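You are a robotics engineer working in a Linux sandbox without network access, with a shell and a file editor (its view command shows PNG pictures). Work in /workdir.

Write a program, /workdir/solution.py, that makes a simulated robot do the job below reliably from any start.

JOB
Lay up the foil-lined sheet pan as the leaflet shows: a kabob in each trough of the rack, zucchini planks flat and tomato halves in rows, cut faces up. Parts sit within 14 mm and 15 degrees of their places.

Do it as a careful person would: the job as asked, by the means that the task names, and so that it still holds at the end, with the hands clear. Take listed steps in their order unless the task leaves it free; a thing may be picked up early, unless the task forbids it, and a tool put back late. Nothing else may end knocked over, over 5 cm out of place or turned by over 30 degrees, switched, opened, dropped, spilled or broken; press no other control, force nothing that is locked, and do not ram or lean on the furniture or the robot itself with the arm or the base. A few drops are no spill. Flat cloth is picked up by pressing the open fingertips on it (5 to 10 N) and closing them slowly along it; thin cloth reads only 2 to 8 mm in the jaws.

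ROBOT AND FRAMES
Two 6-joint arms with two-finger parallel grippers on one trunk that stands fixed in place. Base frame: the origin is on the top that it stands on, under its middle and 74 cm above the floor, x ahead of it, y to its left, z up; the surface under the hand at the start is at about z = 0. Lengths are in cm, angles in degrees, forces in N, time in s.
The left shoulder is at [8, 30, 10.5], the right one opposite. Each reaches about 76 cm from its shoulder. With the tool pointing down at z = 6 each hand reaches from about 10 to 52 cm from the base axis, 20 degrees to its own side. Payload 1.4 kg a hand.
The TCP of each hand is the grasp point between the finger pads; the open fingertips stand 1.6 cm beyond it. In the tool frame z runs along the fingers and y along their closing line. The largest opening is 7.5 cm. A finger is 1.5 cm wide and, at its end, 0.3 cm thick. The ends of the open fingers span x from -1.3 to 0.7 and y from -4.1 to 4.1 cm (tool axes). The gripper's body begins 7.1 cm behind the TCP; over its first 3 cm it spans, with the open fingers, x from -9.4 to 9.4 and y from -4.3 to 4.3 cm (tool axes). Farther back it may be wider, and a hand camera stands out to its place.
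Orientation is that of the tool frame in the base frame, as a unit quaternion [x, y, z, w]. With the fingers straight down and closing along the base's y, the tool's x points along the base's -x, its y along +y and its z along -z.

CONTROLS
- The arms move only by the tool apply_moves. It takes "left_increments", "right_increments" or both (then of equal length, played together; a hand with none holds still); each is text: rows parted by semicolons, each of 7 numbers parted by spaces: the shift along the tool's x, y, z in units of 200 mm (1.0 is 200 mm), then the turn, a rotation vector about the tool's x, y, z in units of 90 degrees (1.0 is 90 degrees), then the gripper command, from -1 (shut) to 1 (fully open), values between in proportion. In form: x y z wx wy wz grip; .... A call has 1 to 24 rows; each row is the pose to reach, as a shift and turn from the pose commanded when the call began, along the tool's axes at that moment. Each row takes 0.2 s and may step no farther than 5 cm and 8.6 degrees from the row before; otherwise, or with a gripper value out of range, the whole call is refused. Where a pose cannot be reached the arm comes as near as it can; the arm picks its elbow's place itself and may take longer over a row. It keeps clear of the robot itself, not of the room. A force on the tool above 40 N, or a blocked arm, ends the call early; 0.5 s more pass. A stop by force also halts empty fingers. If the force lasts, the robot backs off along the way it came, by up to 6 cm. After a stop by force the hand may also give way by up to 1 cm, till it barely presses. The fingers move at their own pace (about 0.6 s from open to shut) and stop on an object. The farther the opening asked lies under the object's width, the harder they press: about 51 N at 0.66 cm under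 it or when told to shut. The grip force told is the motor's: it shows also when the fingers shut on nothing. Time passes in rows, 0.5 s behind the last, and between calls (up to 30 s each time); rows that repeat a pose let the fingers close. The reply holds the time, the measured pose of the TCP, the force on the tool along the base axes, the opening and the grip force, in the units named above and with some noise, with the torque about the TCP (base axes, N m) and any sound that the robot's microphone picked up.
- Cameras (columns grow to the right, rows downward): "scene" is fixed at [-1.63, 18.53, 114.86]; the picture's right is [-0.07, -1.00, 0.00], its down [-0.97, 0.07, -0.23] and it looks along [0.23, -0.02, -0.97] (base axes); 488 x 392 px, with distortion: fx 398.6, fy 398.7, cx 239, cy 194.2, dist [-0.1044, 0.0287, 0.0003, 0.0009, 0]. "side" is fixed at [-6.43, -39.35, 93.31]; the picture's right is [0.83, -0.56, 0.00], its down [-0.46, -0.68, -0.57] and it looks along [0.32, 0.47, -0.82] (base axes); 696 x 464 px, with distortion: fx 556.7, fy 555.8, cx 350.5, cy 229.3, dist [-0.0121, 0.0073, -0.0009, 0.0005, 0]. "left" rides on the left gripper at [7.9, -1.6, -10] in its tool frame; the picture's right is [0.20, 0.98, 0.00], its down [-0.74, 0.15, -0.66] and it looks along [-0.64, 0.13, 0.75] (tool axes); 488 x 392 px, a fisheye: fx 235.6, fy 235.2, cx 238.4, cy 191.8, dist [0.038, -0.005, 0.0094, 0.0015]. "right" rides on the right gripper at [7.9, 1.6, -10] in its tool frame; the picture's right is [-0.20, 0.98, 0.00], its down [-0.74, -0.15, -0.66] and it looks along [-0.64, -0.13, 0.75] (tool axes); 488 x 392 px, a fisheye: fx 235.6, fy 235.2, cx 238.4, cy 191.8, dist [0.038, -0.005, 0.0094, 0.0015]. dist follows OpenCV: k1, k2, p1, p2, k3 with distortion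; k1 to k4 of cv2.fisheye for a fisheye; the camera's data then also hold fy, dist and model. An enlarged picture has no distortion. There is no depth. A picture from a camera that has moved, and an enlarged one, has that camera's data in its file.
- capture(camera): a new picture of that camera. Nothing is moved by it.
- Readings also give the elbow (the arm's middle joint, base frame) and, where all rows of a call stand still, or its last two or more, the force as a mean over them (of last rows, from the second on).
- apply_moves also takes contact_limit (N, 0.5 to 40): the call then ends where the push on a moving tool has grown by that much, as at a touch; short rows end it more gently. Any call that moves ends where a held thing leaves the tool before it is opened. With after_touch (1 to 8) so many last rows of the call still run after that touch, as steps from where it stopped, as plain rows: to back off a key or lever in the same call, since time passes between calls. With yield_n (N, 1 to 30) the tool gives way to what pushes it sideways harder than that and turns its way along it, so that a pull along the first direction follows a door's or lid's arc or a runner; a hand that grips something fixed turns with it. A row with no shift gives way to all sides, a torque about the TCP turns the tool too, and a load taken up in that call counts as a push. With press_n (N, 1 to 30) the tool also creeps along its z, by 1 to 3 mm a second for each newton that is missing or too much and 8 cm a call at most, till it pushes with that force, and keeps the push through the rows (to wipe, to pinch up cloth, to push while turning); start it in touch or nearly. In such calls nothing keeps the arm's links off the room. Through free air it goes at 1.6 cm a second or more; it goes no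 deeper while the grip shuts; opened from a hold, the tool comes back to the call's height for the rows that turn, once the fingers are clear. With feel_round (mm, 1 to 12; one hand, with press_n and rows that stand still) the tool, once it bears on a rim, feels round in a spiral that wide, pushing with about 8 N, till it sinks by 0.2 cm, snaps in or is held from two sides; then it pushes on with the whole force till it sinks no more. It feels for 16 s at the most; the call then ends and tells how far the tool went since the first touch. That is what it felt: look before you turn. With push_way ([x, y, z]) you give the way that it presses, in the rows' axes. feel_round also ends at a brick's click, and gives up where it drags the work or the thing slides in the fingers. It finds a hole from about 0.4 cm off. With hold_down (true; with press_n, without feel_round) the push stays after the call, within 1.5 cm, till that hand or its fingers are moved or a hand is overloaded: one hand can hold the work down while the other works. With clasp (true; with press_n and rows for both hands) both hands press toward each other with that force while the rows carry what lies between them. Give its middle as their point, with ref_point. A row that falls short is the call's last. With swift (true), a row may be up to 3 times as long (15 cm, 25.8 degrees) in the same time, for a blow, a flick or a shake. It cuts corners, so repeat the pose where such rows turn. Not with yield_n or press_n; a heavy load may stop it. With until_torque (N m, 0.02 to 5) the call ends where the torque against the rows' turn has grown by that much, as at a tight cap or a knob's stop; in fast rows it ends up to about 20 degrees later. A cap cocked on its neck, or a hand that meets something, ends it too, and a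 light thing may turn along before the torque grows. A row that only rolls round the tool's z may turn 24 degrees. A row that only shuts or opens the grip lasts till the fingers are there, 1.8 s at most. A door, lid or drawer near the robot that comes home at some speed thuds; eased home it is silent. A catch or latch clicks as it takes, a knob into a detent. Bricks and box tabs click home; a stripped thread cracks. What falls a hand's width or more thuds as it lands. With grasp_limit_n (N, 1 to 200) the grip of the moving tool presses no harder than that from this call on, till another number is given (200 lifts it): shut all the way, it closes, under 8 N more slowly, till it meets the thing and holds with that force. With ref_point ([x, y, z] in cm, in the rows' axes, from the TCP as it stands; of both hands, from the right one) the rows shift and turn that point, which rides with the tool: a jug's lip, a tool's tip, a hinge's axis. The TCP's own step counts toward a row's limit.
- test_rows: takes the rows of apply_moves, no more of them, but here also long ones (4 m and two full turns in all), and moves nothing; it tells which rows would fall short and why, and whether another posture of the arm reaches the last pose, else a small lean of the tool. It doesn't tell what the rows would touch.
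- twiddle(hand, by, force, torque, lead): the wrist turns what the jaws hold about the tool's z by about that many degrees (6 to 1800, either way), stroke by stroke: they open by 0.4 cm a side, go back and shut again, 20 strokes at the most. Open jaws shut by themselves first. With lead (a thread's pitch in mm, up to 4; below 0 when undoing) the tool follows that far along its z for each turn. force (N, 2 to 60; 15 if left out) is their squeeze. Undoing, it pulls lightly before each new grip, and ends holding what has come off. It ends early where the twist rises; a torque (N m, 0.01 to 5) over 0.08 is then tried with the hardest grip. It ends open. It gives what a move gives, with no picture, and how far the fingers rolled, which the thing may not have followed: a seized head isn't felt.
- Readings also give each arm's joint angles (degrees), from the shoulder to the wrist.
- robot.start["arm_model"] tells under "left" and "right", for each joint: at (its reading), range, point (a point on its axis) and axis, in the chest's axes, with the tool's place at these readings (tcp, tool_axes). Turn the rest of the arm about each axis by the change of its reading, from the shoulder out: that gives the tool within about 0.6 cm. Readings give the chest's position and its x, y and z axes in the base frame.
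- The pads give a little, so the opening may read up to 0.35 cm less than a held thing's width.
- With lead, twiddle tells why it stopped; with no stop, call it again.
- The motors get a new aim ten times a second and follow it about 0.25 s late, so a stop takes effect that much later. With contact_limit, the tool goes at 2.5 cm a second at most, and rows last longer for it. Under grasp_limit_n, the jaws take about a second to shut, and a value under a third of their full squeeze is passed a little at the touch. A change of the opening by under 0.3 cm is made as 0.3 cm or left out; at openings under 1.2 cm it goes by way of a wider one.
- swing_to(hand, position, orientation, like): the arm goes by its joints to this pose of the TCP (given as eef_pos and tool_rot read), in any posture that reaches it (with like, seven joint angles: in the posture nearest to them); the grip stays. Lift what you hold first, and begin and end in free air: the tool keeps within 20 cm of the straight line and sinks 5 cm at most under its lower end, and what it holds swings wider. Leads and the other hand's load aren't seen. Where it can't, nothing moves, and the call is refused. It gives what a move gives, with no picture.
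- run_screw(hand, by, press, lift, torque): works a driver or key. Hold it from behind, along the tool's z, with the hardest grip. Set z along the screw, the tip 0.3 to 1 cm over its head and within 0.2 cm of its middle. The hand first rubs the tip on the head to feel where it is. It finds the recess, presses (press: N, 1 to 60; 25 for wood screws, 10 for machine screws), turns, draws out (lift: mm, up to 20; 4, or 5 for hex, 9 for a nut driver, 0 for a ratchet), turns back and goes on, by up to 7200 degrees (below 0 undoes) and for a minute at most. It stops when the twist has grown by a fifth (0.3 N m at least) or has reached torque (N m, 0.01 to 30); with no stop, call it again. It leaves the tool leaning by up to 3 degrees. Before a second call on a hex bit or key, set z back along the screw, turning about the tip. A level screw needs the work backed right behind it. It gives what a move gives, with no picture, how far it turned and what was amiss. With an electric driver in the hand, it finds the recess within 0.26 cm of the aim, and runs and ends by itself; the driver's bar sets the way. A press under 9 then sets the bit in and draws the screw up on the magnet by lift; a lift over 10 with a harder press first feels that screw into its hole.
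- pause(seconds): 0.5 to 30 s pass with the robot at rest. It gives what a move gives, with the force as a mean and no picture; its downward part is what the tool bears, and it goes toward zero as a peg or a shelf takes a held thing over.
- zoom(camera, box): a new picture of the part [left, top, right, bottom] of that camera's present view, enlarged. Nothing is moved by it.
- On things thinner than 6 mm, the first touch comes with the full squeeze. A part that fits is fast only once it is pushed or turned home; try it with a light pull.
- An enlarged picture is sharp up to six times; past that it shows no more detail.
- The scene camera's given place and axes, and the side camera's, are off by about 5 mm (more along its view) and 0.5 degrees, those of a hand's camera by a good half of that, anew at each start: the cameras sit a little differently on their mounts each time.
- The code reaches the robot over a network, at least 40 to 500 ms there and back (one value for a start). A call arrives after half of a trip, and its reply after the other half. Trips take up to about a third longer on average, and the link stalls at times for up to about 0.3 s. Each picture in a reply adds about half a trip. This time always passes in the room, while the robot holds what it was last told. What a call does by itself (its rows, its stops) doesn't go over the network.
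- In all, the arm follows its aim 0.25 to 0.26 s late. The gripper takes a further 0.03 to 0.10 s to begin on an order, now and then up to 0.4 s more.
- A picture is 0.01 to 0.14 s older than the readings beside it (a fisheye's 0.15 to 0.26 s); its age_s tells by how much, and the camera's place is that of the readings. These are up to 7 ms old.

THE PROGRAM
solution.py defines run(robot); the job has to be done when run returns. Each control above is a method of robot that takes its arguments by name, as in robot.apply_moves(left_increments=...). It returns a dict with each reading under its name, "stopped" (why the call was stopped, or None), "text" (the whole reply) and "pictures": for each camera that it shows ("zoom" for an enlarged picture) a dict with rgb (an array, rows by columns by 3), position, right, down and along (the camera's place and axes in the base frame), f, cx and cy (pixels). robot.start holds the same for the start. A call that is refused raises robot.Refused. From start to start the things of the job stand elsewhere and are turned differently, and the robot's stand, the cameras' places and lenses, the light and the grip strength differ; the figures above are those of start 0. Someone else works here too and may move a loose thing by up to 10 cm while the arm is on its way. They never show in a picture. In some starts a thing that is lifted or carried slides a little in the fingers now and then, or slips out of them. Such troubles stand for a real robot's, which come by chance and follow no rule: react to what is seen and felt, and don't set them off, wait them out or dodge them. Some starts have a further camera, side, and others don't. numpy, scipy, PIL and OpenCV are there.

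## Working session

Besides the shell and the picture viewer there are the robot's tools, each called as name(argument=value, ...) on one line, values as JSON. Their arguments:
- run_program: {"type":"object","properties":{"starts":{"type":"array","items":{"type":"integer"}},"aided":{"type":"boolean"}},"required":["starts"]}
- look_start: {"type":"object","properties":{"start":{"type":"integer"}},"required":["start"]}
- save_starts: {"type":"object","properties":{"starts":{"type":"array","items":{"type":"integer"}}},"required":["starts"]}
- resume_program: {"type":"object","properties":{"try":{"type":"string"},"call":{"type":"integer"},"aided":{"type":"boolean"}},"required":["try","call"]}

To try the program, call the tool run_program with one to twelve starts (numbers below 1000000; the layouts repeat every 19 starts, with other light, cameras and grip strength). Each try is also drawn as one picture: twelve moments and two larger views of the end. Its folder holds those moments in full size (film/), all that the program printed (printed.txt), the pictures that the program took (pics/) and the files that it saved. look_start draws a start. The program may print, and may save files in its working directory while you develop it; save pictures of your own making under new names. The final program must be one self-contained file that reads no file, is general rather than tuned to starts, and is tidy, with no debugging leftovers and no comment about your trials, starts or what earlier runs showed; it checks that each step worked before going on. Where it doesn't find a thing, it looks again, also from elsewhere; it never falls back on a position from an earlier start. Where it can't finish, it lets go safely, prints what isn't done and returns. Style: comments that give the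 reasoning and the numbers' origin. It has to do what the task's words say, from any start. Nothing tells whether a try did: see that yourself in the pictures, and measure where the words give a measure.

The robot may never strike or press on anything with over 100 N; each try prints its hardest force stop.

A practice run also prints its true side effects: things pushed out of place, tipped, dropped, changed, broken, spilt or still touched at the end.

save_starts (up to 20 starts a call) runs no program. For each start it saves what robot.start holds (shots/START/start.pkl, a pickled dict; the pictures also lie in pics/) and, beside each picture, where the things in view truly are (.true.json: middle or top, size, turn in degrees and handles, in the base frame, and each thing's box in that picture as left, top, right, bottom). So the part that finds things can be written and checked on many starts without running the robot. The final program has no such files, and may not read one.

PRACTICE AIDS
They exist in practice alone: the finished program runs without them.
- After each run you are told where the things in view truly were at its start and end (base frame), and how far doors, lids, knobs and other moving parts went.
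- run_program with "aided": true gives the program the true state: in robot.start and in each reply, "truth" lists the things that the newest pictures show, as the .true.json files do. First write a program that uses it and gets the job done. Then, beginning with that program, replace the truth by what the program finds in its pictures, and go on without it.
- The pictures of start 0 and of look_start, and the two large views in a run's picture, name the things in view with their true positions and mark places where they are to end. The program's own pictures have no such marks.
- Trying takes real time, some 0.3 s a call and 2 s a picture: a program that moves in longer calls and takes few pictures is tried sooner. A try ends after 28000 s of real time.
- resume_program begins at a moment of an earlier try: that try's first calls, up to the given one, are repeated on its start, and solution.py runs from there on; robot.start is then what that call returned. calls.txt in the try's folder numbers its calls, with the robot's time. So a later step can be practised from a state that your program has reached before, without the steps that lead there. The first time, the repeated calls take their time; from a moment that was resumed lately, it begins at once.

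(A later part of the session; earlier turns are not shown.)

```bash
cd /workdir && cat src/p3*.py src/p4*.py
```

```text
# ---------------------------------------------------------------- finding things

class Chart:
    """A raster over the counter as far as the arms reach; rows run along x, columns along y."""
    LOW, HIGH = np.array([-16., -76.]), np.array([80., 88.])

    def __init__(self, cell, low=LOW, high=HIGH):
        self.cell, self.low = cell, np.array(low, float)
        self.shape = tuple(np.ceil((np.array(high) - self.low) / cell).astype(int))

    def place(self, index):
        return self.low + np.array(index) * self.cell

    def index(self, points):
        return np.clip(np.round((points[..., :2] - self.low) / self.cell).astype(int), 0, np.array(self.shape) - 1)

    def points(self, z):
        return np.dstack([self.place(np.indices(self.shape).transpose(1, 2, 0)), np.full(self.shape, z)])

    def paint(self, points):
        mask = np.zeros(self.shape, np.uint8)
        corners = np.round((points[:, 1::-1] - self.low[::-1]) / self.cell * 8).astype(np.int32)
        cv2.fillConvexPoly(mask, cv2.convexHull(corners), 1, shift=3)
        return mask > 0

    def disc(self, radius):
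        n = int(radius / self.cell + .5)
        return cv2.getStructuringElement(cv2.MORPH_ELLIPSE, (2 * n + 1, 2 * n + 1))

    def mosaic(self, views, names, z):
        """The views' maps laid on the plane at height z, each cell from the view it is deepest in,
        and which cells are seen at all."""
        points, depth = self.points(z), np.zeros(self.shape)
        out = {name: np.zeros(self.shape, np.float32) for name in names}
        for view in views:
            uv = view.project(points)
            margin = view.margin(uv) * (sample(view.free, uv) > .99)
            take = margin > depth
            depth[take] = margin[take]
            for name in names:
                out[name][take] = sample(view.maps[name], uv)[take]
        return out, depth > 0

    def match(self, image, pattern, radius, yaws):
        """Best score and yaw per cell for a pattern (x, y -> weights) that is turned through the yaws."""
        n = int(radius / self.cell)
        x, y = np.mgrid[-n:n + 1, -n:n + 1] * self.cell
        best, best_yaw = np.full(self.shape, -9, np.float32), np.zeros(self.shape)
        for yaw in yaws:
            c, s = np.cos(np.radians(yaw)), np.sin(np.radians(yaw))
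            score = cv2.filter2D(image, -1, pattern(c * x + s * y, c * y - s * x).astype(np.float32),
                                 borderType=cv2.BORDER_CONSTANT)
            best_yaw[score > best] = yaw
            best = np.maximum(best, score)
        return best, best_yaw

    def peaks(self, score, yaws, least, apart, most):
        score = score.copy()
        for _ in range(most):
            i = np.unravel_index(score.argmax(), self.shape)
            if score[i] < least:
                return
            yield self.place(i), yaws[i]
            cv2.circle(score, (int(i[1]), int(i[0])), int(apart / self.cell), -9, -1)


def box_pattern(a, b, radius, inner, outer, weight=1.):
    """A rounded box: the mean over a band inside its edge, less that over a band outside."""
    def pattern(x, y):
        x, y = np.abs(x) - a + radius, np.abs(y) - b + radius
        d = np.hypot(np.maximum(x, 0), np.maximum(y, 0)) + np.minimum(np.maximum(x, y), 0) - radius
        inside, outside = (d > inner[0]) & (d < inner[1]), (d > outer[0]) & (d < outer[1])
        return inside / inside.sum() - weight * outside / outside.sum()
    return pattern


def leaflet_pattern(x, y):
    """The foot of the card: pale above its front edge, wood before it and beside its corners."""
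    inside = (x > .3) & (x < 2) & (np.abs(y) < 20.5)
    before = (x < -.3) & (x > -2) & (np.abs(y) < 20.5)
    beside = (x > -.3) & (x < 2) & (np.abs(y) > 21.8) & (np.abs(y) < 25)
    return inside / inside.sum() - .7 * before / before.sum() - .3 * beside / beside.sum()


def clearest(views, thing):
    """The view that holds the thing deepest inside its frame."""
    return max(views, key=lambda view: np.sort(view.margin(view.project(thing.hull())))[len(HULL[thing.kind]) // 8])


def settle(views, thing, shift=.6, degrees=5):
    """The thing, slid and turned on its support to suit the picture, and its outline's support."""
    view = clearest(views, thing)
    cov = spread([shift, shift, .01], [.01, .01, degrees])
    thing = thing.moved(fit(view, [thing], thing.p, cov, (5, 4, 3, 2, 1.5))[0], thing.p)
    support, seen = view.support(thing)
    return thing, support * min(1, seen / .6)


def find_fixtures(views):
    """The pan by its glittering rim; the platters and the leaflet as large pale shapes on the wood."""
    chart = Chart(.5)
    maps = chart.mosaic(views, ['pale', 'foil', 'glitter'], 1.5)[0]
    maps['foil'] = (maps['foil'] + maps['glitter']) / 2                 # a platter is pale too
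    found = []
    for kind, pattern, radius, yaws, count in (
            ('pan', box_pattern(12.3, 17.2, 1.8, (-1.6, -.2), (.4, 1.8)), 24, range(-44, 45, 3), 1),
            ('platter', box_pattern(11.5, 14.5, 1.8, (-1.8, -.3), (.3, 1.8)), 21, range(0, 180, 3), 2),
            ('leaflet', leaflet_pattern, 26, range(-20, 21, 2), 1)):
        score, best_yaw = chart.match(maps[COLOUR[kind]], pattern, radius, yaws)
        for other in found:
            score[norm(chart.points(0)[..., :2] - other.p[:2]) < 13] = 0
            if kind == 'leaflet' and other.kind == 'pan':
                # It stands behind the pan; the foot of the wall behind it looks much the same.
                score[np.abs(chart.points(0)[..., 0] - other.p[0] - 20) > 14] = 0
        for xy, yaw in chart.peaks(score, best_yaw, .35, 18, count):
            found.append(settle(views, Thing(kind, [*xy, HALF_HEIGHT[kind]], about(2, yaw)), .8, 2)[0])
    return found


def floor_at(things, points):
    """Height of what a thing would rest on: the counter, a platter, the pan or their rims."""
    z = np.zeros(points.shape[:-1])
    for thing in things:
        if thing.kind in TRAYS:
            a, b, floor, rim, slope = TRAYS[thing.kind]
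            q = np.abs(thing.local(points))
            inside = np.minimum(a - q[..., 0], b - q[..., 1])
            z = np.maximum(z, (inside > 0) * (floor + (rim - floor) * (1 - ramp(inside, *slope))))
    return z


SLOPES = grid(*[np.linspace(-.4, .4, 41)] * 2)


def rest(things, kind, xy, yaw):
    """A thing of that kind lying there, as low as it can: tilted where an edge holds up one end."""
    thing = Thing(kind, [*xy, 0], about(2, yaw))
    under = UNDERSIDE[kind]
    points = under @ thing.R.T + thing.p
    z = floor_at(things, points)
    for rack in things:
        if rack.kind == 'rack' and kind != 'rack':
            x, y, _ = np.abs(rack.local(points)).T
            top = np.where(np.abs(y[:, None] - ROWS).min(1) < .8, TROUGH_Z, RIM_Z - .1)
            z = np.where((x < 6.3) & (y < 8.7), rack.p[2] + np.where(x > 5.85, 1.3, top), z)
    slopes = SLOPES if np.ptp(z) > .02 else np.zeros((1, 2))
    heights = (z - under[:, 2] - slopes @ under[:, :2].T).max(1)
    best = (heights + .3 * norm(slopes)).argmin()       # in doubt, level
    return Thing(kind, [*xy, heights[best]], thing.R @ turn([slopes[best, 1], -slopes[best, 0], 0]))


def rack_cues(light, red, cell):
    """Maps of the signs that the rack's middle is at a cell, its troughs running down the rows.

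    Bright streaks in the troughs are straight edges just like the rims, and stronger. So it also
    counts that the troughs are streaked and smooth (or hold kabobs) and the gaps between them are
    not, and that the end plates end where they should.
    """
    def cells(length):
        return int(length / cell) | 1

    def slope(image):
        return cv2.Sobel(image, -1, 1, 0, ksize=1) / cell

    def soften(strength, half):
        return strength / (strength + half)

    def mean_at(image, rows, columns, width=0):
        image = cv2.blur(image, (cells(width), 1))
        return np.mean([np.roll(image, (-round(r / cell), -round(c / cell)), (0, 1)) for r in rows for c in columns], 0)

    straight = np.abs(cv2.blur(slope(light), (1, cells(10))))
    sharp = cv2.dilate(np.maximum(straight - cv2.blur(straight, (cells(.7), 1)), 0), np.ones((1, cells(.25))))
    across = slope(light.T).T
    rough = cv2.blur(soften(np.abs(cv2.GaussianBlur(across, (0, 0), .1 / cell)), .2) * (1 - red), (1, cells(9)))
    plates = soften(cv2.dilate(np.abs(cv2.blur(across, (cells(2.2), 1))), np.ones((cells(.4), 1))), .4)
    streaks = np.maximum(soften(straight, .4), cv2.blur(red, (1, cells(9))))
    gaps = (-9.4, -4.72, 0, 4.72, 9.4)
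    return np.array([mean_at(soften(sharp, .2), [0], np.r_[ROWS - RIM_HALF, ROWS + RIM_HALF]),
                     mean_at(streaks, [0], ROWS, 2.8), mean_at(streaks, [0], gaps, 1.1),
                     mean_at(rough, [0], ROWS, 2.5), mean_at(rough, [0], gaps, 1.3),
                     mean_at(plates, (-6.05, 6.05), (-8.2, -4.7, 0, 4.7, 8.2)),
                     mean_at(plates, (-6.05, 6.05), (-10.9, 10.9))])


RACK_WEIGHTS = np.array([1, 1, -1, -2, 1.5, 1, -.5], np.float32)


def find_rack(views, fixtures, chart, yaws, expected=None):
    """The rack within the chart, and how well it matches. In doubt it is where it is expected."""
    maps = chart.mosaic(views, ['light', 'red'], 2.2)[0]
    size = int(np.hypot(*chart.shape))
    found = []
    for yaw in yaws:
        M = cv2.getRotationMatrix2D((chart.shape[1] / 2, chart.shape[0] / 2), -yaw, 1)
        M[:, 2] += (size - np.array(chart.shape[::-1])) / 2
        turned = [cv2.warpAffine(image, M, (size, size), borderMode=cv2.BORDER_REPLICATE) for image in maps.values()]
        score = np.tensordot(RACK_WEIGHTS, rack_cues(*turned, chart.cell), 1)
        if expected is not None:
            at = M @ [*chart.index(expected.p)[::-1], 1]
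            score += cv2.circle(np.zeros_like(score), (int(at[0]), int(at[1])), int(.7 / chart.cell), .25, -1)
        _, best, _, at = cv2.minMaxLoc(score)
        found.append((best, chart.place((cv2.invertAffineTransform(M) @ [*at, 1])[::-1]), yaw))
    best, xy, yaw = max(found, key=lambda item: item[0])
    return settle(views, rest(fixtures, 'rack', xy, yaw), .15, 1)[0], best


def find_food(views, fixtures):
    """Every kabob, plank and tomato in sight, and the points that the red-checked towel covers."""
    chart = Chart(.25)
    for card in fixtures:
        if card.kind == 'leaflet':                      # it hides things, and its drawings have the food's colours
            views = [view.masked(card.hull()) for view in views]
    maps, seen = chart.mosaic(views, ['red', 'green'], 2.)
    candidates = []
    for kind, pattern, yaws in (
            ('tomato', box_pattern(2.4, 2.4, 2.4, (-9, -.4), (.5, 1.1), .7), [0]),
            ('kabob', box_pattern(5.2, 1.55, 1.55, (-9, -.3), (.4, 1.), .7), range(0, 180, 10)),
            ('plank', box_pattern(4.5, 1.85, .3, (-9, -.3), (.3, .9), .7), range(0, 180, 10))):
        image = maps[COLOUR[kind]]
        score, best_yaw = chart.match(image, pattern, 7, yaws)
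        for xy, yaw in chart.peaks(score, best_yaw, .3, 3.2, 14):
            thing, support = settle(views, rest(fixtures, kind, xy, yaw))
            area = chart.paint(thing.p + (thing.hull() - thing.p) * .85)
            fill = image[area].sum() / max(seen[area].sum(), .4 * area.sum(), 1)
            candidates.append((support * fill, rest(fixtures, kind, thing.p[:2], thing.yaw)))
    food, taken = [], np.zeros(chart.shape, bool)
    for quality, thing in sorted(candidates, key=lambda item: -item[0]):
        area = chart.paint(thing.hull())
        # Food rates 0.6 to 0.9, the towel's red checks 0.25 at most.
        if quality > .36 and taken[area].mean() < .4:
            thing.q = quality                                                                  #D
            food.append(thing)
            taken |= area
    beside = cv2.dilate(taken.astype(np.uint8), chart.disc(2.5)) > 0
    for pan in fixtures:
        if pan.kind == 'pan':                           # the foil mirrors what lies on it
            beside |= chart.paint(pan.hull())
    red = cv2.morphologyEx(((maps['red'] > .6) & ~beside).astype(np.uint8), cv2.MORPH_OPEN, chart.disc(.5))
    count, labels, stats, _ = cv2.connectedComponentsWithStats(cv2.morphologyEx(red, cv2.MORPH_CLOSE, chart.disc(2)))
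    large = [i for i in range(1, count) if stats[i, cv2.CC_STAT_AREA] * chart.cell ** 2 > 60]
    return food, chart.points(0)[np.isin(labels, large) & ~beside]

# ---------------------------------------------------------------- the arms

# Measures of an arm, from robot.start["arm_model"]: the foot's axis, the links from the shoulder
# out, the TCP's offset from the roll axis, and the elbow's reading when the arm is straight.
FOOT_AXIS = {'left': np.array([6., 30., 10.5]), 'right': np.array([6., -30., 10.5])}
SHOULDER, UPPER, FORE, WRIST, HAND, TCP_OFFSET, STRAIGHT = 2., 26.4, 25.22, 7.39, 16.65, 4.39, 13.77
DOWN = np.diag([-1., 1., -1.])
OPEN, TIP = 7.5, 1.6


def tool_axes(yaw, tilt=0, lean=0):
    """The tool pointing down, its camera behind it as seen along yaw. Tilt swings the fingers
    forward, lean swings them to the side."""
    return about(2, yaw) @ about(0, lean) @ about(1, -tilt) @ DOWN


def tool_angles(R):
    yaw, lean, tilt = Rotation.from_matrix(R @ DOWN).as_euler('ZXY', degrees=True)
    return yaw, -tilt, lean


def posture(side, p, R):
    """For a tool pose: the six joint angles, and a point on each joint's axis with its direction.

    A pose that is too far away gives the straight arm.
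    """
    wrist = p - HAND * R[:, 2] - TCP_OFFSET * R[:, 0]
    x, y, z = wrist - FOOT_AXIS[side]
    azimuth = heading((x, y))
    plane = about(2, azimuth)
    local = plane.T @ R
    pitch = np.arctan2(local[0, 2], local[2, 2]) % (2 * np.pi)
    r, h = np.hypot(x, y) - SHOULDER - WRIST * np.sin(pitch), z - WRIST * np.cos(pitch)
    bend = np.arccos(np.clip((r * r + h * h - UPPER ** 2 - FORE ** 2) / (2 * UPPER * FORE), -1, 1))
    lift = np.arctan2(r, h) - np.arctan2(FORE * np.sin(bend), UPPER + FORE * np.cos(bend))
    level = np.array([np.cos(pitch), 0, -np.sin(pitch)])
    roll = np.arctan2(level @ local[:, 1], level @ local[:, 0])
    angles = np.degrees([lift, bend, pitch - lift - bend, np.arcsin(np.clip(local[1, 2], -1, 1)), roll])
    a = np.array([np.pi / 2, lift, lift + bend, pitch - np.pi / 2])
    links = np.c_[np.sin(a), np.zeros(4), np.cos(a)] @ plane.T
    points = FOOT_AXIS[side] + np.cumsum(links[:3] * [[SHOULDER], [UPPER], [FORE]], 0)
    return (np.r_[azimuth, angles + [0, STRAIGHT, -STRAIGHT, 0, 0]],
            np.vstack([FOOT_AXIS[side], points, wrist, wrist]),
            np.array([UP, plane[:, 1], plane[:, 1], plane[:, 1], links[3], R[:, 2]]))


# The joints' ranges less about 4 degrees; the elbow also keeps from straightening.
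JOINT_LOW, JOINT_HIGH = np.array([-144, -80, 21, -85, -82, -114]), np.array([144, 112, 168, 85, 82, 114])


def error_basis(side, p, R):
    """How the tool's true pose departs from its reading, per unit of each likely cause.

    The causes: an offset at each joint, a sag at four of them in step with the hand's weight, a
    shift of the camera on its mount, and a shift and turn of the scene camera's frame.
    """
    _, points, axes = posture(side, p, R)
    joints = np.c_[np.cross(axes, p - points), axes]
    weight = (np.cross(p - 12 * R[:, 2] - 4 * R[:, 0] - points, -UP) * axes).sum(1) / 30
    frame = np.c_[np.cross(np.eye(3), p - [35, 0, 0]), np.eye(3)]
    return np.vstack([joints, (joints * weight[:, None])[1:5], np.c_[R.T, np.zeros((3, 3))], np.eye(6)[:3], frame]).T


CAUSE_SIZES = np.r_[np.radians([1, 1, 1, 2, 2, 2, .7, .7, .7, .7]), .3, .3, .3, .8, .8, .3, np.radians([.3, .3, .5])]
UNEXPLAINED = spread(.17, .6)       # what those causes leave over from one posture to the next


def grip_for(opening):
    return float(np.clip(2 * opening / OPEN - 1, -1, 1))


def finger_points(opening):
    """Points on both fingers (tool axes). Each level: z, x from and to, thickness."""
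    levels = ((1.6, -.2, .7, .33), (.8, -.9, .7, .46), (0, -1.6, .7, .6), (-1.1, -2.4, .7, .85),
              (-2.5, -3.1, .7, 1.4), (-3.9, -3.7, .8, 1.9), (-5.3, -4.8, .9, 2.5))
    return np.array([[x, s * (opening / 2 + y), z] for z, low, high, thick in levels
                     for x in np.linspace(low, high, 4) for y in (0, thick) for s in (1, -1)])


# The gripper's body, its camera and the wrist's motors (tool axes).
BODY = np.vstack([grid((-9.4, -7, -4.4, -2, .7), (-4.4, -2.2, 0, 2.2, 4.4), (-6.6, -10)),
                  grid((3.5, 6.5, 9.4), (-3.4, 0, 3.4), (-8.3, -12)),
                  grid((-8.4, -4.4, -.4), (-4, 0, 4), (-14, -18))])


class Stopped(Exception):
    """A move ended early: the hand met something, or lost what it held."""


class Hand:
    """One arm. Poses given to it and told by it are true ones, not readings."""

    def __init__(self, robot, side):
        self.robot, self.side = robot, side
        self.grip = 1.
        self.take(robot.start)
        self.information, self.evidence = np.diag(CAUSE_SIZES ** -2), np.zeros(len(CAUSE_SIZES))
        self.causes = np.zeros(len(CAUSE_SIZES))
        self.last_look = self.p, self.R, np.zeros(6)
        self.finger_shifts = []

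    def take(self, reply):
        self.p = np.array(reply[self.side + '_eef_pos'], float)
        self.R = Rotation.from_quat(reply[self.side + '_tool_rot']).as_matrix()
        self.width, self.force = reply[self.side + '_grip_width'], reply[self.side + '_gripper_force']
        self.reply = reply                                                                     #D

    def error(self, p, R):
        """True pose less reading. Near the last look, what that look left unexplained counts too."""
        seen_p, seen_R, rest = self.last_look
        near = np.exp(-(norm(p - seen_p) / 15) ** 2 - ((R - seen_R) ** 2).sum() / .8)
        return error_basis(self.side, p, R) @ self.causes + near * rest

    def finger_shift(self):
        """Where the fingers are from where the camera's given mount would have them."""
        return np.median(self.finger_shifts, 0) if self.finger_shifts else np.zeros(3)

    def pose(self):
        error = self.error(self.p, self.R)
        R = turn(error[3:]) @ self.R
        return self.p + error[:3] + R @ self.finger_shift(), R

    def reading_for(self, p, R, rounds=2):
        p = p - R @ self.finger_shift()
        read_p, read_R = p, R
        for _ in range(rounds):
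            error = self.error(read_p, read_R)
            read_p, read_R = p - error[:3], turn(-error[3:]) @ R
        return read_p, read_R

    def strain(self, p, R):
        """A cost for coming near the joints' limits; infinite if the pose is out of reach."""
        angles = posture(self.side, *self.reading_for(p, R, 1))[0]
        room = np.minimum(angles - JOINT_LOW, JOINT_HIGH - angles)
        return np.inf if room.min() < 0 else (np.maximum(1 - room / [10, 10, 25, 6, 10, 10], 0) ** 2).sum()

    def station(self, azimuth, radius, z, yaw=0):
        """An upright pose by its place round the arm's foot; angles count outwards."""
        sign = 1 if self.side == 'left' else -1
        return (np.r_[FOOT_AXIS[self.side][:2] + radius * about(2, sign * azimuth)[:2, 0], z],
                tool_axes(sign * (azimuth + yaw)))

    def rows(self, readings, grip):
        rows = ((*((p - self.p) @ self.R / 20), *(turn_vector(self.R.T @ R) / (np.pi / 2)), grip) for p, R in readings)
        return {self.side + '_increments': '; '.join(' '.join(f'{value:.5f}' for value in row) for row in rows)}

    def would_reach(self, poses, opening):
        """Whether the robot, which keeps a margin from itself, would go through all the poses."""
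        try:
            reply = self.robot.test_rows(**self.rows([self.reading_for(*pose) for pose in poses], grip_for(opening)))
        except self.robot.Refused:
            return False
        return not any('short' in key for key in reply)

    def send(self, readings, **options):
        try:
            reply = self.robot.apply_moves(**self.rows(readings, self.grip), **options)
        except self.robot.Refused as refusal:
            raise Stopped(f'a move was refused ({refusal})') from refusal
        self.take(reply)
        if reply['stopped']:
            raise Stopped(str(reply['stopped']).split('): ', 1)[-1].split(';')[0])

    def follow(self, poses, step=3.5, **options):
        """Moves through the poses, `step` cm or 1.8 times as many degrees a row.

        Rows count from the last command, which the soft arm misses by a little. Counting them
        from the reading instead carries that miss over, so that it cancels.
        """
        goals = [self.reading_for(p, R) for p, R in poses]
        while goals:
            readings, (p, R) = [], (self.p, self.R)
            while goals and len(readings) < 23:
                shift, swing = goals[0][0] - p, turn_vector(R.T @ goals[0][1])
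                count = np.ceil(max(norm(shift) / step, np.degrees(norm(swing)) / (1.8 * step), 1e-6))
                p, R = p + shift / count, R @ turn(swing / count)
                readings.append((p, R))
                if count == 1:
                    goals.pop(0)
            self.send(readings + readings[-1:], **options)

    def arrive(self, p, R, within, step=3.5, **options):
        """Moves straight to the pose, and again while the joints' friction leaves it short."""
        for _ in range(3):
            self.follow([(p, R)], step, **options)
            if norm(self.pose()[0] - p) < within:
                return
        if norm(self.pose()[0] - p) > .6:
            raise Stopped('the arm cannot get there')

    def jaws(self, opening, limit=200):
        """Sets the opening and the most force, and waits for the fingers, which at times start late."""
        self.grip = grip_for(opening)
        with contextlib.suppress(Stopped):              # a soft thing that gives way may be told as lost
            self.send([(self.p, self.R)], grasp_limit_n=limit)
        if abs(self.width - opening) > .15:
            self.take(self.robot.pause(seconds=.6))

    def creep(self, width):
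        """Closes on a soft thing of about that width, with 2 to 6 N.

        A force limit is passed too far at the touch for that, and jaws that stall above the asked
        opening press on hard. So they go by their least step: 0.21 cm is made as 0.3, which
        leaves them just under what is asked and adds about 4 N on a tomato.
        """
        self.jaws(width + .3)
        self.jaws(width - .02)
        for _ in range(4):
            if self.force < 1.6:
                self.jaws(self.width - .21)

    def holds(self):
        """Whether the jaws press on something; empty, they read under 0.6 N."""
        for _ in range(2):
            if self.force > .9:
                return True
            self.take(self.robot.pause(seconds=.5))
        return self.force > .9

    def picture(self):
        """The hand camera's view in the tool's own frame, with the gripper masked out."""
        view = View(self.robot.capture(camera=self.side)['pictures'][self.side])
        view = view.placed((view.P - self.p) @ self.R, self.R.T @ view.R)
        if self.grip == 1 and len(self.finger_shifts) < 9:
            self.finger_shifts.append(best_fit(view, [Thing('fingers', np.zeros(3), np.eye(3))],
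                                               np.zeros(3), spread(.3, .2), 4)[0][:3])
        fingers = finger_points(self.width) + self.finger_shift()
        rows, columns = np.indices(view.free.shape)
        hidden = (view.paint(fingers[::2]) | view.paint(fingers[1::2])
                  | view.paint(grid((.8, -5), np.linspace(-5, 5, 5), (-5.6, -13)))
                  | (np.hypot(rows - view.c[1], columns - view.c[0]) > 272))       # the lens's dark corners
        view.free = 1 - cv2.dilate(hidden, np.ones((3, 3), np.uint8)).astype(np.float32)
        return view

    def in_room(self, view):
        """A view from picture(), placed where the camera is believed to be."""
        p, R = self.pose()
        return view.placed(p + R @ (view.P - self.finger_shift()), R @ view.R)

    def locate(self, view, things):
        """Corrects the hand's pose by where it sees the things, and learns from the correction."""
        basis = error_basis(self.side, self.p, self.R)
        cov = basis @ np.linalg.solve(self.information, basis.T) + UNEXPLAINED
        self.last_look = self.p, self.R, np.zeros(6)
        expected, p = basis @ self.causes, self.pose()[0]
        view = self.in_room(view)
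        near = [thing for thing in things if norm(thing.p - view.P) < 48 and thing.kind != 'leaflet'
                and view.support(thing)[1] > .08]
        if not near:
            return False
        motion, seen, score = best_fit(view, near, p, cov, 12 if cov[:3, :3].trace() > .5 else 4)
        dbg_locate(self, view, near, motion, p, score, cov)                                    #D
        if score < 4:                                   # about a dozen outline points that agree
            return False
        # Things that seem moved one way mean a hand that is off the other way.
        blur = np.linalg.inv(np.eye(6) + seen @ UNEXPLAINED)
        self.information += basis.T @ blur @ seen @ basis
        self.evidence += basis.T @ blur @ (seen @ expected - (seen + np.linalg.inv(cov)) @ motion)
        self.causes = np.linalg.solve(self.information, self.evidence)
        self.last_look = self.p, self.R, expected - motion - basis @ self.causes
        return True
```

```bash
cd /workdir && cat src/p5*.py
```

```text
# ---------------------------------------------------------------- planning

class Relief:
    """How high everything on the counter stands, for keeping the hand clear of it."""

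    def __init__(self, things, towel):
        self.chart = chart = Chart(.2)
        points = chart.points(0)
        z = floor_at(things, points)
        for thing in things:
            if thing.kind == 'leaflet':
                x, y, _ = np.moveaxis(thing.local(points), -1, 0)
                z[(x > 0) & (np.abs(y) < 21)] = np.minimum(x * 1.75 + .5, 27)[(x > 0) & (np.abs(y) < 21)]
                z[x > 20.5] = 99                        # it stands with its back to the wall
            elif thing.kind == 'rack':
                x, y, _ = np.moveaxis(thing.local(points), -1, 0)
                inside = (np.abs(x) < 6.2) & (np.abs(y) < 9.4)
                z[inside & (np.abs(y[..., None] - ROWS).min(-1) < 1.65)] = thing.p[2] + RIM_Z
                z[inside & (np.abs(x) > 5.9)] = thing.p[2] + 1.3
        for thing in things:
            if thing.kind in FOOD:
                area = chart.paint(thing.hull())
                z[area] = np.maximum(z[area], thing.hull()[:, 2].max())
        cloth = np.zeros(chart.shape, np.uint8)
        cloth[tuple(chart.index(towel).T)] = 1
        cloth = cv2.dilate(cloth, chart.disc(.8))       # the crumpled towel is 4 cm high, less at its hem
        z = np.maximum(z, cloth * np.minimum(1.5 + 1.5 * chart.cell * cv2.distanceTransform(cloth, cv2.DIST_L2, 3), 4.5))
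        # The robot's own base plates, feet and mast, and the wall to its right (63 cm away or more).
        for foot in FOOT_AXIS.values():
            z[(np.abs(points[..., :2] - foot[:2]) < (4.5, 10.5)).all(-1)] = 3
            z[norm(points[..., :2] - foot[:2]) < 5.5] = 15
        z[norm(points) < 5] = 40
        z[points[..., 1] < min([-62] + [thing.p[1] - 13 for thing in things if thing.kind in FOOD])] = 99
        self.heights = {margin: cv2.dilate(z.astype(np.float32), chart.disc(margin)) for margin in (.2, .5, 1.3)}

    def room(self, points, margin):
        """How far each point is above all that lies within the margin of it."""
        return points[:, 2] - self.heights[margin][tuple(self.chart.index(points).T)]

    def body_room(self, side, p, R, margin=1.3):
        elbow, forearm, wrist = posture(side, p, R)[1][2:5]
        links = np.array([(elbow + forearm) / 2, forearm, wrist])[:, None] + ring(4, -3)[::4]
        return self.room(np.vstack([BODY @ R.T + p, links.reshape(-1, 3)]), margin)


def overlap(a, b, margin):
    """Whether two things come within the margin of each other, seen from above."""
    grown = (a.hull()[:, None] + ring(margin, 0)[::3]).reshape(-1, 3)
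    outlines = [cv2.convexHull(points[:, :2].astype(np.float32)) for points in (grown, b.hull())]
    return cv2.intersectConvexConvex(*outlines)[0] > 0


def crowding(things, spot, margin):
    """The parts that lie on or near the spot; the rack that bears it does not count."""
    return [thing for thing in things if thing.kind in STEPS and overlap(spot, thing, margin)
            and not (thing.kind == 'rack' and spot.p[2] > thing.p[2] + .6)]


# Per kind: the width between the pads, the height above the middle at which they bear (the widest
# part), how far the fingertips may reach past that (best first), and the gaps to try beside it.
GRIPS = {'rack': (3.5, RIM_Z, (1., .7, .45), (.38,)),
         'kabob': (3.1, 0., (.9, .6, .3), (1., .6, .3)),
         'plank': (3.7, .6, (1., .75, .5), (1., .6, .3)),
         'tomato': (4.8, .8, (1.2, .9, .6), (.9, .6, .3))}
TILTS = (0, -10, 10, 18, -20, 25, -30, 31, 36, 40, 44, 47)
LEANS = {'rack': (0,), 'kabob': (0, -8, 8, -15, 15, -22, 22, -28, 28, -33, 33),
         'plank': (0, -7, 7, -14, 14, -20, 20), 'tomato': (0, -7, 7, -13, 13)}
LIFT = 1.5
HOVER = 3.5         # the fingertips then clear any food that lies on the counter or a platter

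# What must be the same where a thing is taken and where it is put down: the tool's tilt and lean,
# where it holds the thing (along and across, from its middle) and how deep the fingers reach.
Style = collections.namedtuple('Style', 'tilt lean along across depth')
# A hand's pose round a thing. With a skew, the closing jaws turn the thing by that angle.
Grasp = collections.namedtuple('Grasp', 'cost hand style p R opening skew')
Plan = collections.namedtuple('Plan', 'cost thing take put place')


def back(R, height):
    """The shift backwards along the fingers that raises the tool by that height."""
    return R[:, 2] * height / R[2, 2]


def grasps(hand, thing, relief, release=False, styles=None, stretch=False):
    """The cheapest grasp of each style for taking the thing, or for letting it go there.

    Upright is best; tilting and leaning the tool lengthens the reach. A kabob is round, so it may
    be put down with another lean than it was taken with; a tomato may be taken from any side.
    With stretch, a long thing may also be taken askew or near one end, and a tomato with a lean.
    """
    kind = thing.kind
    width, level, depths, gaps = GRIPS[kind]
    yaws = range(0, 360, 12) if kind == 'tomato' else (thing.yaw, thing.yaw + 180)
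    holds = grid((0, -2.5, 2.5), ROWS[1:3]).tolist() if kind == 'rack' else [(0, 0)]        # its inner troughs
    leans, skews = LEANS[kind] if stretch or styles or kind != 'tomato' else (0,), (0,)
    if stretch and kind in ('kabob', 'plank'):
        holds, skews = [(x, 0) for x in (0, -1.5, 1.5, -2.8, 2.8)], (0, -18, 18, -32, 32)
    if styles is not None:
        holds = {(style.along, style.across) for style in styles}
    best = {}
    if norm(thing.p - FOOT_AXIS[hand.side]) > 73:
        return best
    for yaw, tilt, lean, hold, skew in itertools.product(yaws, TILTS, leans, holds, skews):
        choices = [Style(tilt, 0 if kind == 'kabob' else lean, *hold, depth) for depth in depths]
        choices = [style for style in choices if styles is None or style in styles]
        if not choices:
            continue
        R = tool_axes(yaw + skew, tilt, lean)
        centre = thing.p + thing.R @ about(2, yaw - thing.yaw) @ [*hold, level] - .1 * R[:, 0]
        # An empty hand comes and goes along its fingers; a load goes straight up and down.
        p = centre - (TIP - depths[0]) * R[:, 2]
        base = hand.strain(p, R)
        if (base == np.inf or hand.strain(p + (HOVER + 1 if release else LIFT) * UP, R) == np.inf
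                or hand.strain(p + back(R, HOVER + 1), R) == np.inf):
            continue
        base += (tilt / 30) ** 2 + (lean / (14 if kind == 'kabob' else 9)) ** 2 + (skew / 20) ** 2 + abs(hold[0]) / 1.5
        # Askew, the thing is wider between the pads, and their own breadth (2.4) adds to that.
        span = (width + 2.4 * np.sin(np.radians(abs(skew)))) / np.cos(np.radians(skew))
        lowest = (finger_points(width) @ R[2]).reshape(-1, 2).min(0)
        for style in choices:
            p = centre - (TIP - style.depth) * R[:, 2]
            body = relief.body_room(hand.side, p, R, .5).min()
            # Leaning, the higher finger must still reach well below a flat thing's upper edge.
            if body < .4 or (kind != 'kabob' and p[2] + lowest.max() > centre[2] - .3):
                continue
            crowded = ramp(-relief.body_room(hand.side, p, R).min(), -1.5, 0)
            for gap in (.05,) if release else gaps:       # opening, a finger may brush a neighbour
                opening = min(span + 2 * gap, OPEN)
                points = finger_points(opening) @ R.T + p
                tight, roomy = relief.room(points, .2).min(), relief.room(points, .5).min()
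                cost = (base + 1.5 * (depths[0] - style.depth) + (0 if release else 1.5 * (gaps[0] - gap) ** 2)
                        + 2 * max(.35 - tight, 0) + .6 * ramp(-roomy, 0, .5) + crowded)
                if tight > .08 and (style not in best or cost < best[style].cost):
                    best[style] = Grasp(cost, hand, style, p, R, opening, skew)
    return best


def cheapest(by_style, count):
    return sorted(by_style, key=lambda style: by_style[style].cost)[:count]


def least_cost(options):
    return min((option.cost for option in options), default=np.inf)


def lifted(thing):
    """The thing as it is let go: just above its seat, so that it is never pressed on it."""
    return Thing(thing.kind, thing.p + (.3 if thing.kind == 'kabob' else .15) * UP, thing.R)


def release_pose(held, grasp, place, relief):
    """The planned pose for letting go, corrected for how the thing truly lies in the fingers."""
    hand, goal = grasp.hand, lifted(place)
    yaw = 0 if held.kind == 'tomato' else wrap(place.yaw - heading(grasp.R @ held.R[:, 0]), 180)
    level = about(2, yaw) @ grasp.R
    axes = level @ held.R
    # A slant of a few degrees is within the error of measuring it; a kabob's roll does not matter.
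    slant = np.cross(axes[:, 2], place.R[:, 2])
    if held.kind == 'kabob':
        slant = np.cross(axes[:, 0], place.R[:, 0]) * np.sign(axes[:, 0] @ place.R[:, 0])
    slant *= ramp(np.degrees(norm(slant)), *((1.5, 3) if held.kind == 'rack' else (4, 8)))
    for share in (1, .6, .3, 0):
        R = turn(share * slant) @ level
        p = goal.p - R @ held.p
        p[2] += goal.hull()[:, 2].min() - (held.hull() @ R.T + p)[:, 2].min()
        if (max(hand.strain(p, R), hand.strain(p + HOVER * UP, R)) < np.inf and relief.body_room(hand.side, p, R, .5).min() > .3
                and relief.room(finger_points(hand.width + .1) @ R.T + p, .2).min() > 0):
            break
    return p, R


def free_spots(things, relief, thing, near):
    """Places off the pan, on flat ground, where the thing would have room all round; nearest first."""
    spots = grid(np.arange(14, 54, 2.5), np.arange(-45, 60, 2.5))
    round_it = rounded(*(HULL[thing.kind][:, :2].max(0) + .4), 1, 0)
    round_it = np.vstack([(round_it + np.roll(round_it, 1, 0)) / 2, round_it]) * np.array([.3, .65, 1])[:, None, None]
    for xy in spots[np.argsort(norm(spots - near[:2]))]:
        for yaw in (0,) if thing.kind == 'tomato' else (90, 0, 45, 135):
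            spot = rest(things, thing.kind, xy, yaw)
            below = round_it.reshape(-1, 3) @ spot.R.T + spot.p - HALF_HEIGHT[thing.kind] * UP
            if (below[0, 2] < .45 and relief.room(below, 1.3).min() > -.05 and norm(spot.p - thing.p) > 3
                    and not any(pan.kind == 'pan' and overlap(spot, pan, .1) for pan in things)):
                yield spot


def plans(hands, things, relief, thing, place, suits=bool):
    """Ways to move the thing towards its place, best first.

    What no hand can take and put in one go, or only awkwardly, is first set down within easy
    reach of the hand that suits its place. With no place given, it is just put out of the way,
    on a spot that `suits`.
    """
    def pairs(takes, puts, target, extra=0):
        return [Plan(takes[style].cost + puts[style].cost + extra, thing, takes[style], puts[style], target)
                for style in takes if style in puts]

    for stretch in (False, True):
        takes = {hand: grasps(hand, thing, relief, stretch=stretch) for hand in hands}
        easiest = min(least_cost(takes[hand].values()) for hand in hands)
        if easiest < 3:
            break
    if easiest == np.inf:
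        return []
    found, near = [], thing.p
    if place is not None:
        puts = {hand: grasps(hand, lifted(place), relief, True) for hand in hands}
        found = [plan for hand in hands for plan in pairs(takes[hand], puts[hand], place)]
        finisher = min(hands, key=lambda hand: least_cost(puts[hand].values()))
        if not puts[finisher]:
            return []
        away = thing.p - FOOT_AXIS[finisher.side]
        near = FOOT_AXIS[finisher.side] + 28 * away / norm(away)
    if least_cost(found) > easiest + 2:
        relays = []
        for spot in itertools.islice(filter(suits, free_spots(things, relief, thing, near)), 200):
            onward = 0
            if place is not None:
                again = grasps(finisher, spot, relief, False, cheapest(puts[finisher], 3))
                onward = 1.2 + least_cost(pairs(again, puts[finisher], place))
            for hand in hands if onward < np.inf else ():
                there = grasps(hand, lifted(spot), relief, True, cheapest(takes[hand], 4))
                relays += pairs(takes[hand], there, spot, onward)
            if len(relays) > 30:
                break
        found += relays
    return sorted(found, key=lambda plan: plan.cost)


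def thinned(poses, count):
    """That many of the poses, evenly spread and ending with the last."""
    return [poses[k * (len(poses) - 1) // count] for k in range(1, count + 1)]


def route(hand, start, goal, relief, load, margin):
    """Poses from start to goal, as low as will keep `load` (points in tool axes) `margin` above all.

    The hand swings round its arm's foot, which keeps the wrist within its range. At each end it
    may first rise, draw in or out, or step aside, to get clear of the leaflet, a wall or the foot.
    """
    foot = FOOT_AXIS[hand.side]

    def polar(p, R):
        azimuth = heading(p - foot)
        yaw, tilt, lean = tool_angles(R)
        return np.array([azimuth, norm((p - foot)[:2]), p[2], wrap(yaw - azimuth), tilt, lean])

    def pose(azimuth, radius, z, yaw, tilt, lean):
        return np.r_[foot[:2] + radius * about(2, azimuth)[:2, 0], z], tool_axes(azimuth + yaw, tilt, lean)

    def room(p, R):
        return np.r_[relief.room(load @ R.T + p, 1.3) - margin, relief.body_room(hand.side, p, R) - 1]

    def leg(a, b, least=0, spared=0):
        change = np.abs(b - a)
        count = 1 + int(max(np.hypot(np.radians(change[0]) * max(a[1], b[1]), norm(change[1:3])) / 1.7,
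                            (abs(b[0] + b[3] - a[0] - a[3]) + norm(change[4:])) / 3.2))
        for k in sorted(range(1, count + 1), key=lambda k: k * .618 % 1):       # scattered, to fail early
            p, R = pose(*(a + (b - a) * k / count))
            if (room(p, R) < least).any() or (k > spared and hand.strain(p, R) == np.inf):
                return None
        return [pose(*(a + (b - a) * k / count)) for k in range(count + 1)]

    ends = [polar(*start), polar(*goal)]

    @functools.lru_cache(None)
    def way_out(which, rise, radius, aside):
        end = ends[which]
        radius = radius or end[1]
        # The tool may tilt less where it is drawn in or out, and the arm can rise only when it is.
        upright = min(radius / end[1], end[1] / radius) ** 2
        via = np.r_[end[0] + aside, radius, end[2] + rise, end[3], end[4:] * upright]
        if room(*pose(*via)).min() < 0:
            return None
        # Points that begin close to something may stay as close, but come no closer.
        least, raised = np.minimum(room(*pose(*end)), 0) - .05, end + [0, 0, rise, 0, 0, 0]
        poses = leg(end, via, least, 1)
        if not poses:
            up = leg(end, raised, least, 1)
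            onward = up and leg(raised, via, least)
            poses = onward and up + onward[1:]
        return poses and (via, poses)

    def effort(which, rise, radius, aside):
        return rise + (1 + abs(radius - ends[which][1]) / 8 if radius else 0) + abs(aside) / 5

    options = list(itertools.product((0, 1, 2, 3.5, 5, 8), (0, 46, 38, 30, 24, 19), (0, -15, 15)))
    for first, last in sorted(itertools.product(options, options), key=lambda two: effort(0, *two[0]) + effort(1, *two[1])):
        if way_out(0, *first) and way_out(1, *last):
            (a, out), (b, home) = way_out(0, *first), way_out(1, *last)
            middle = leg(a, b)
            if middle:
                return out[1:] + middle[1:] + home[-2:0:-1] + [goal]
    return None
```

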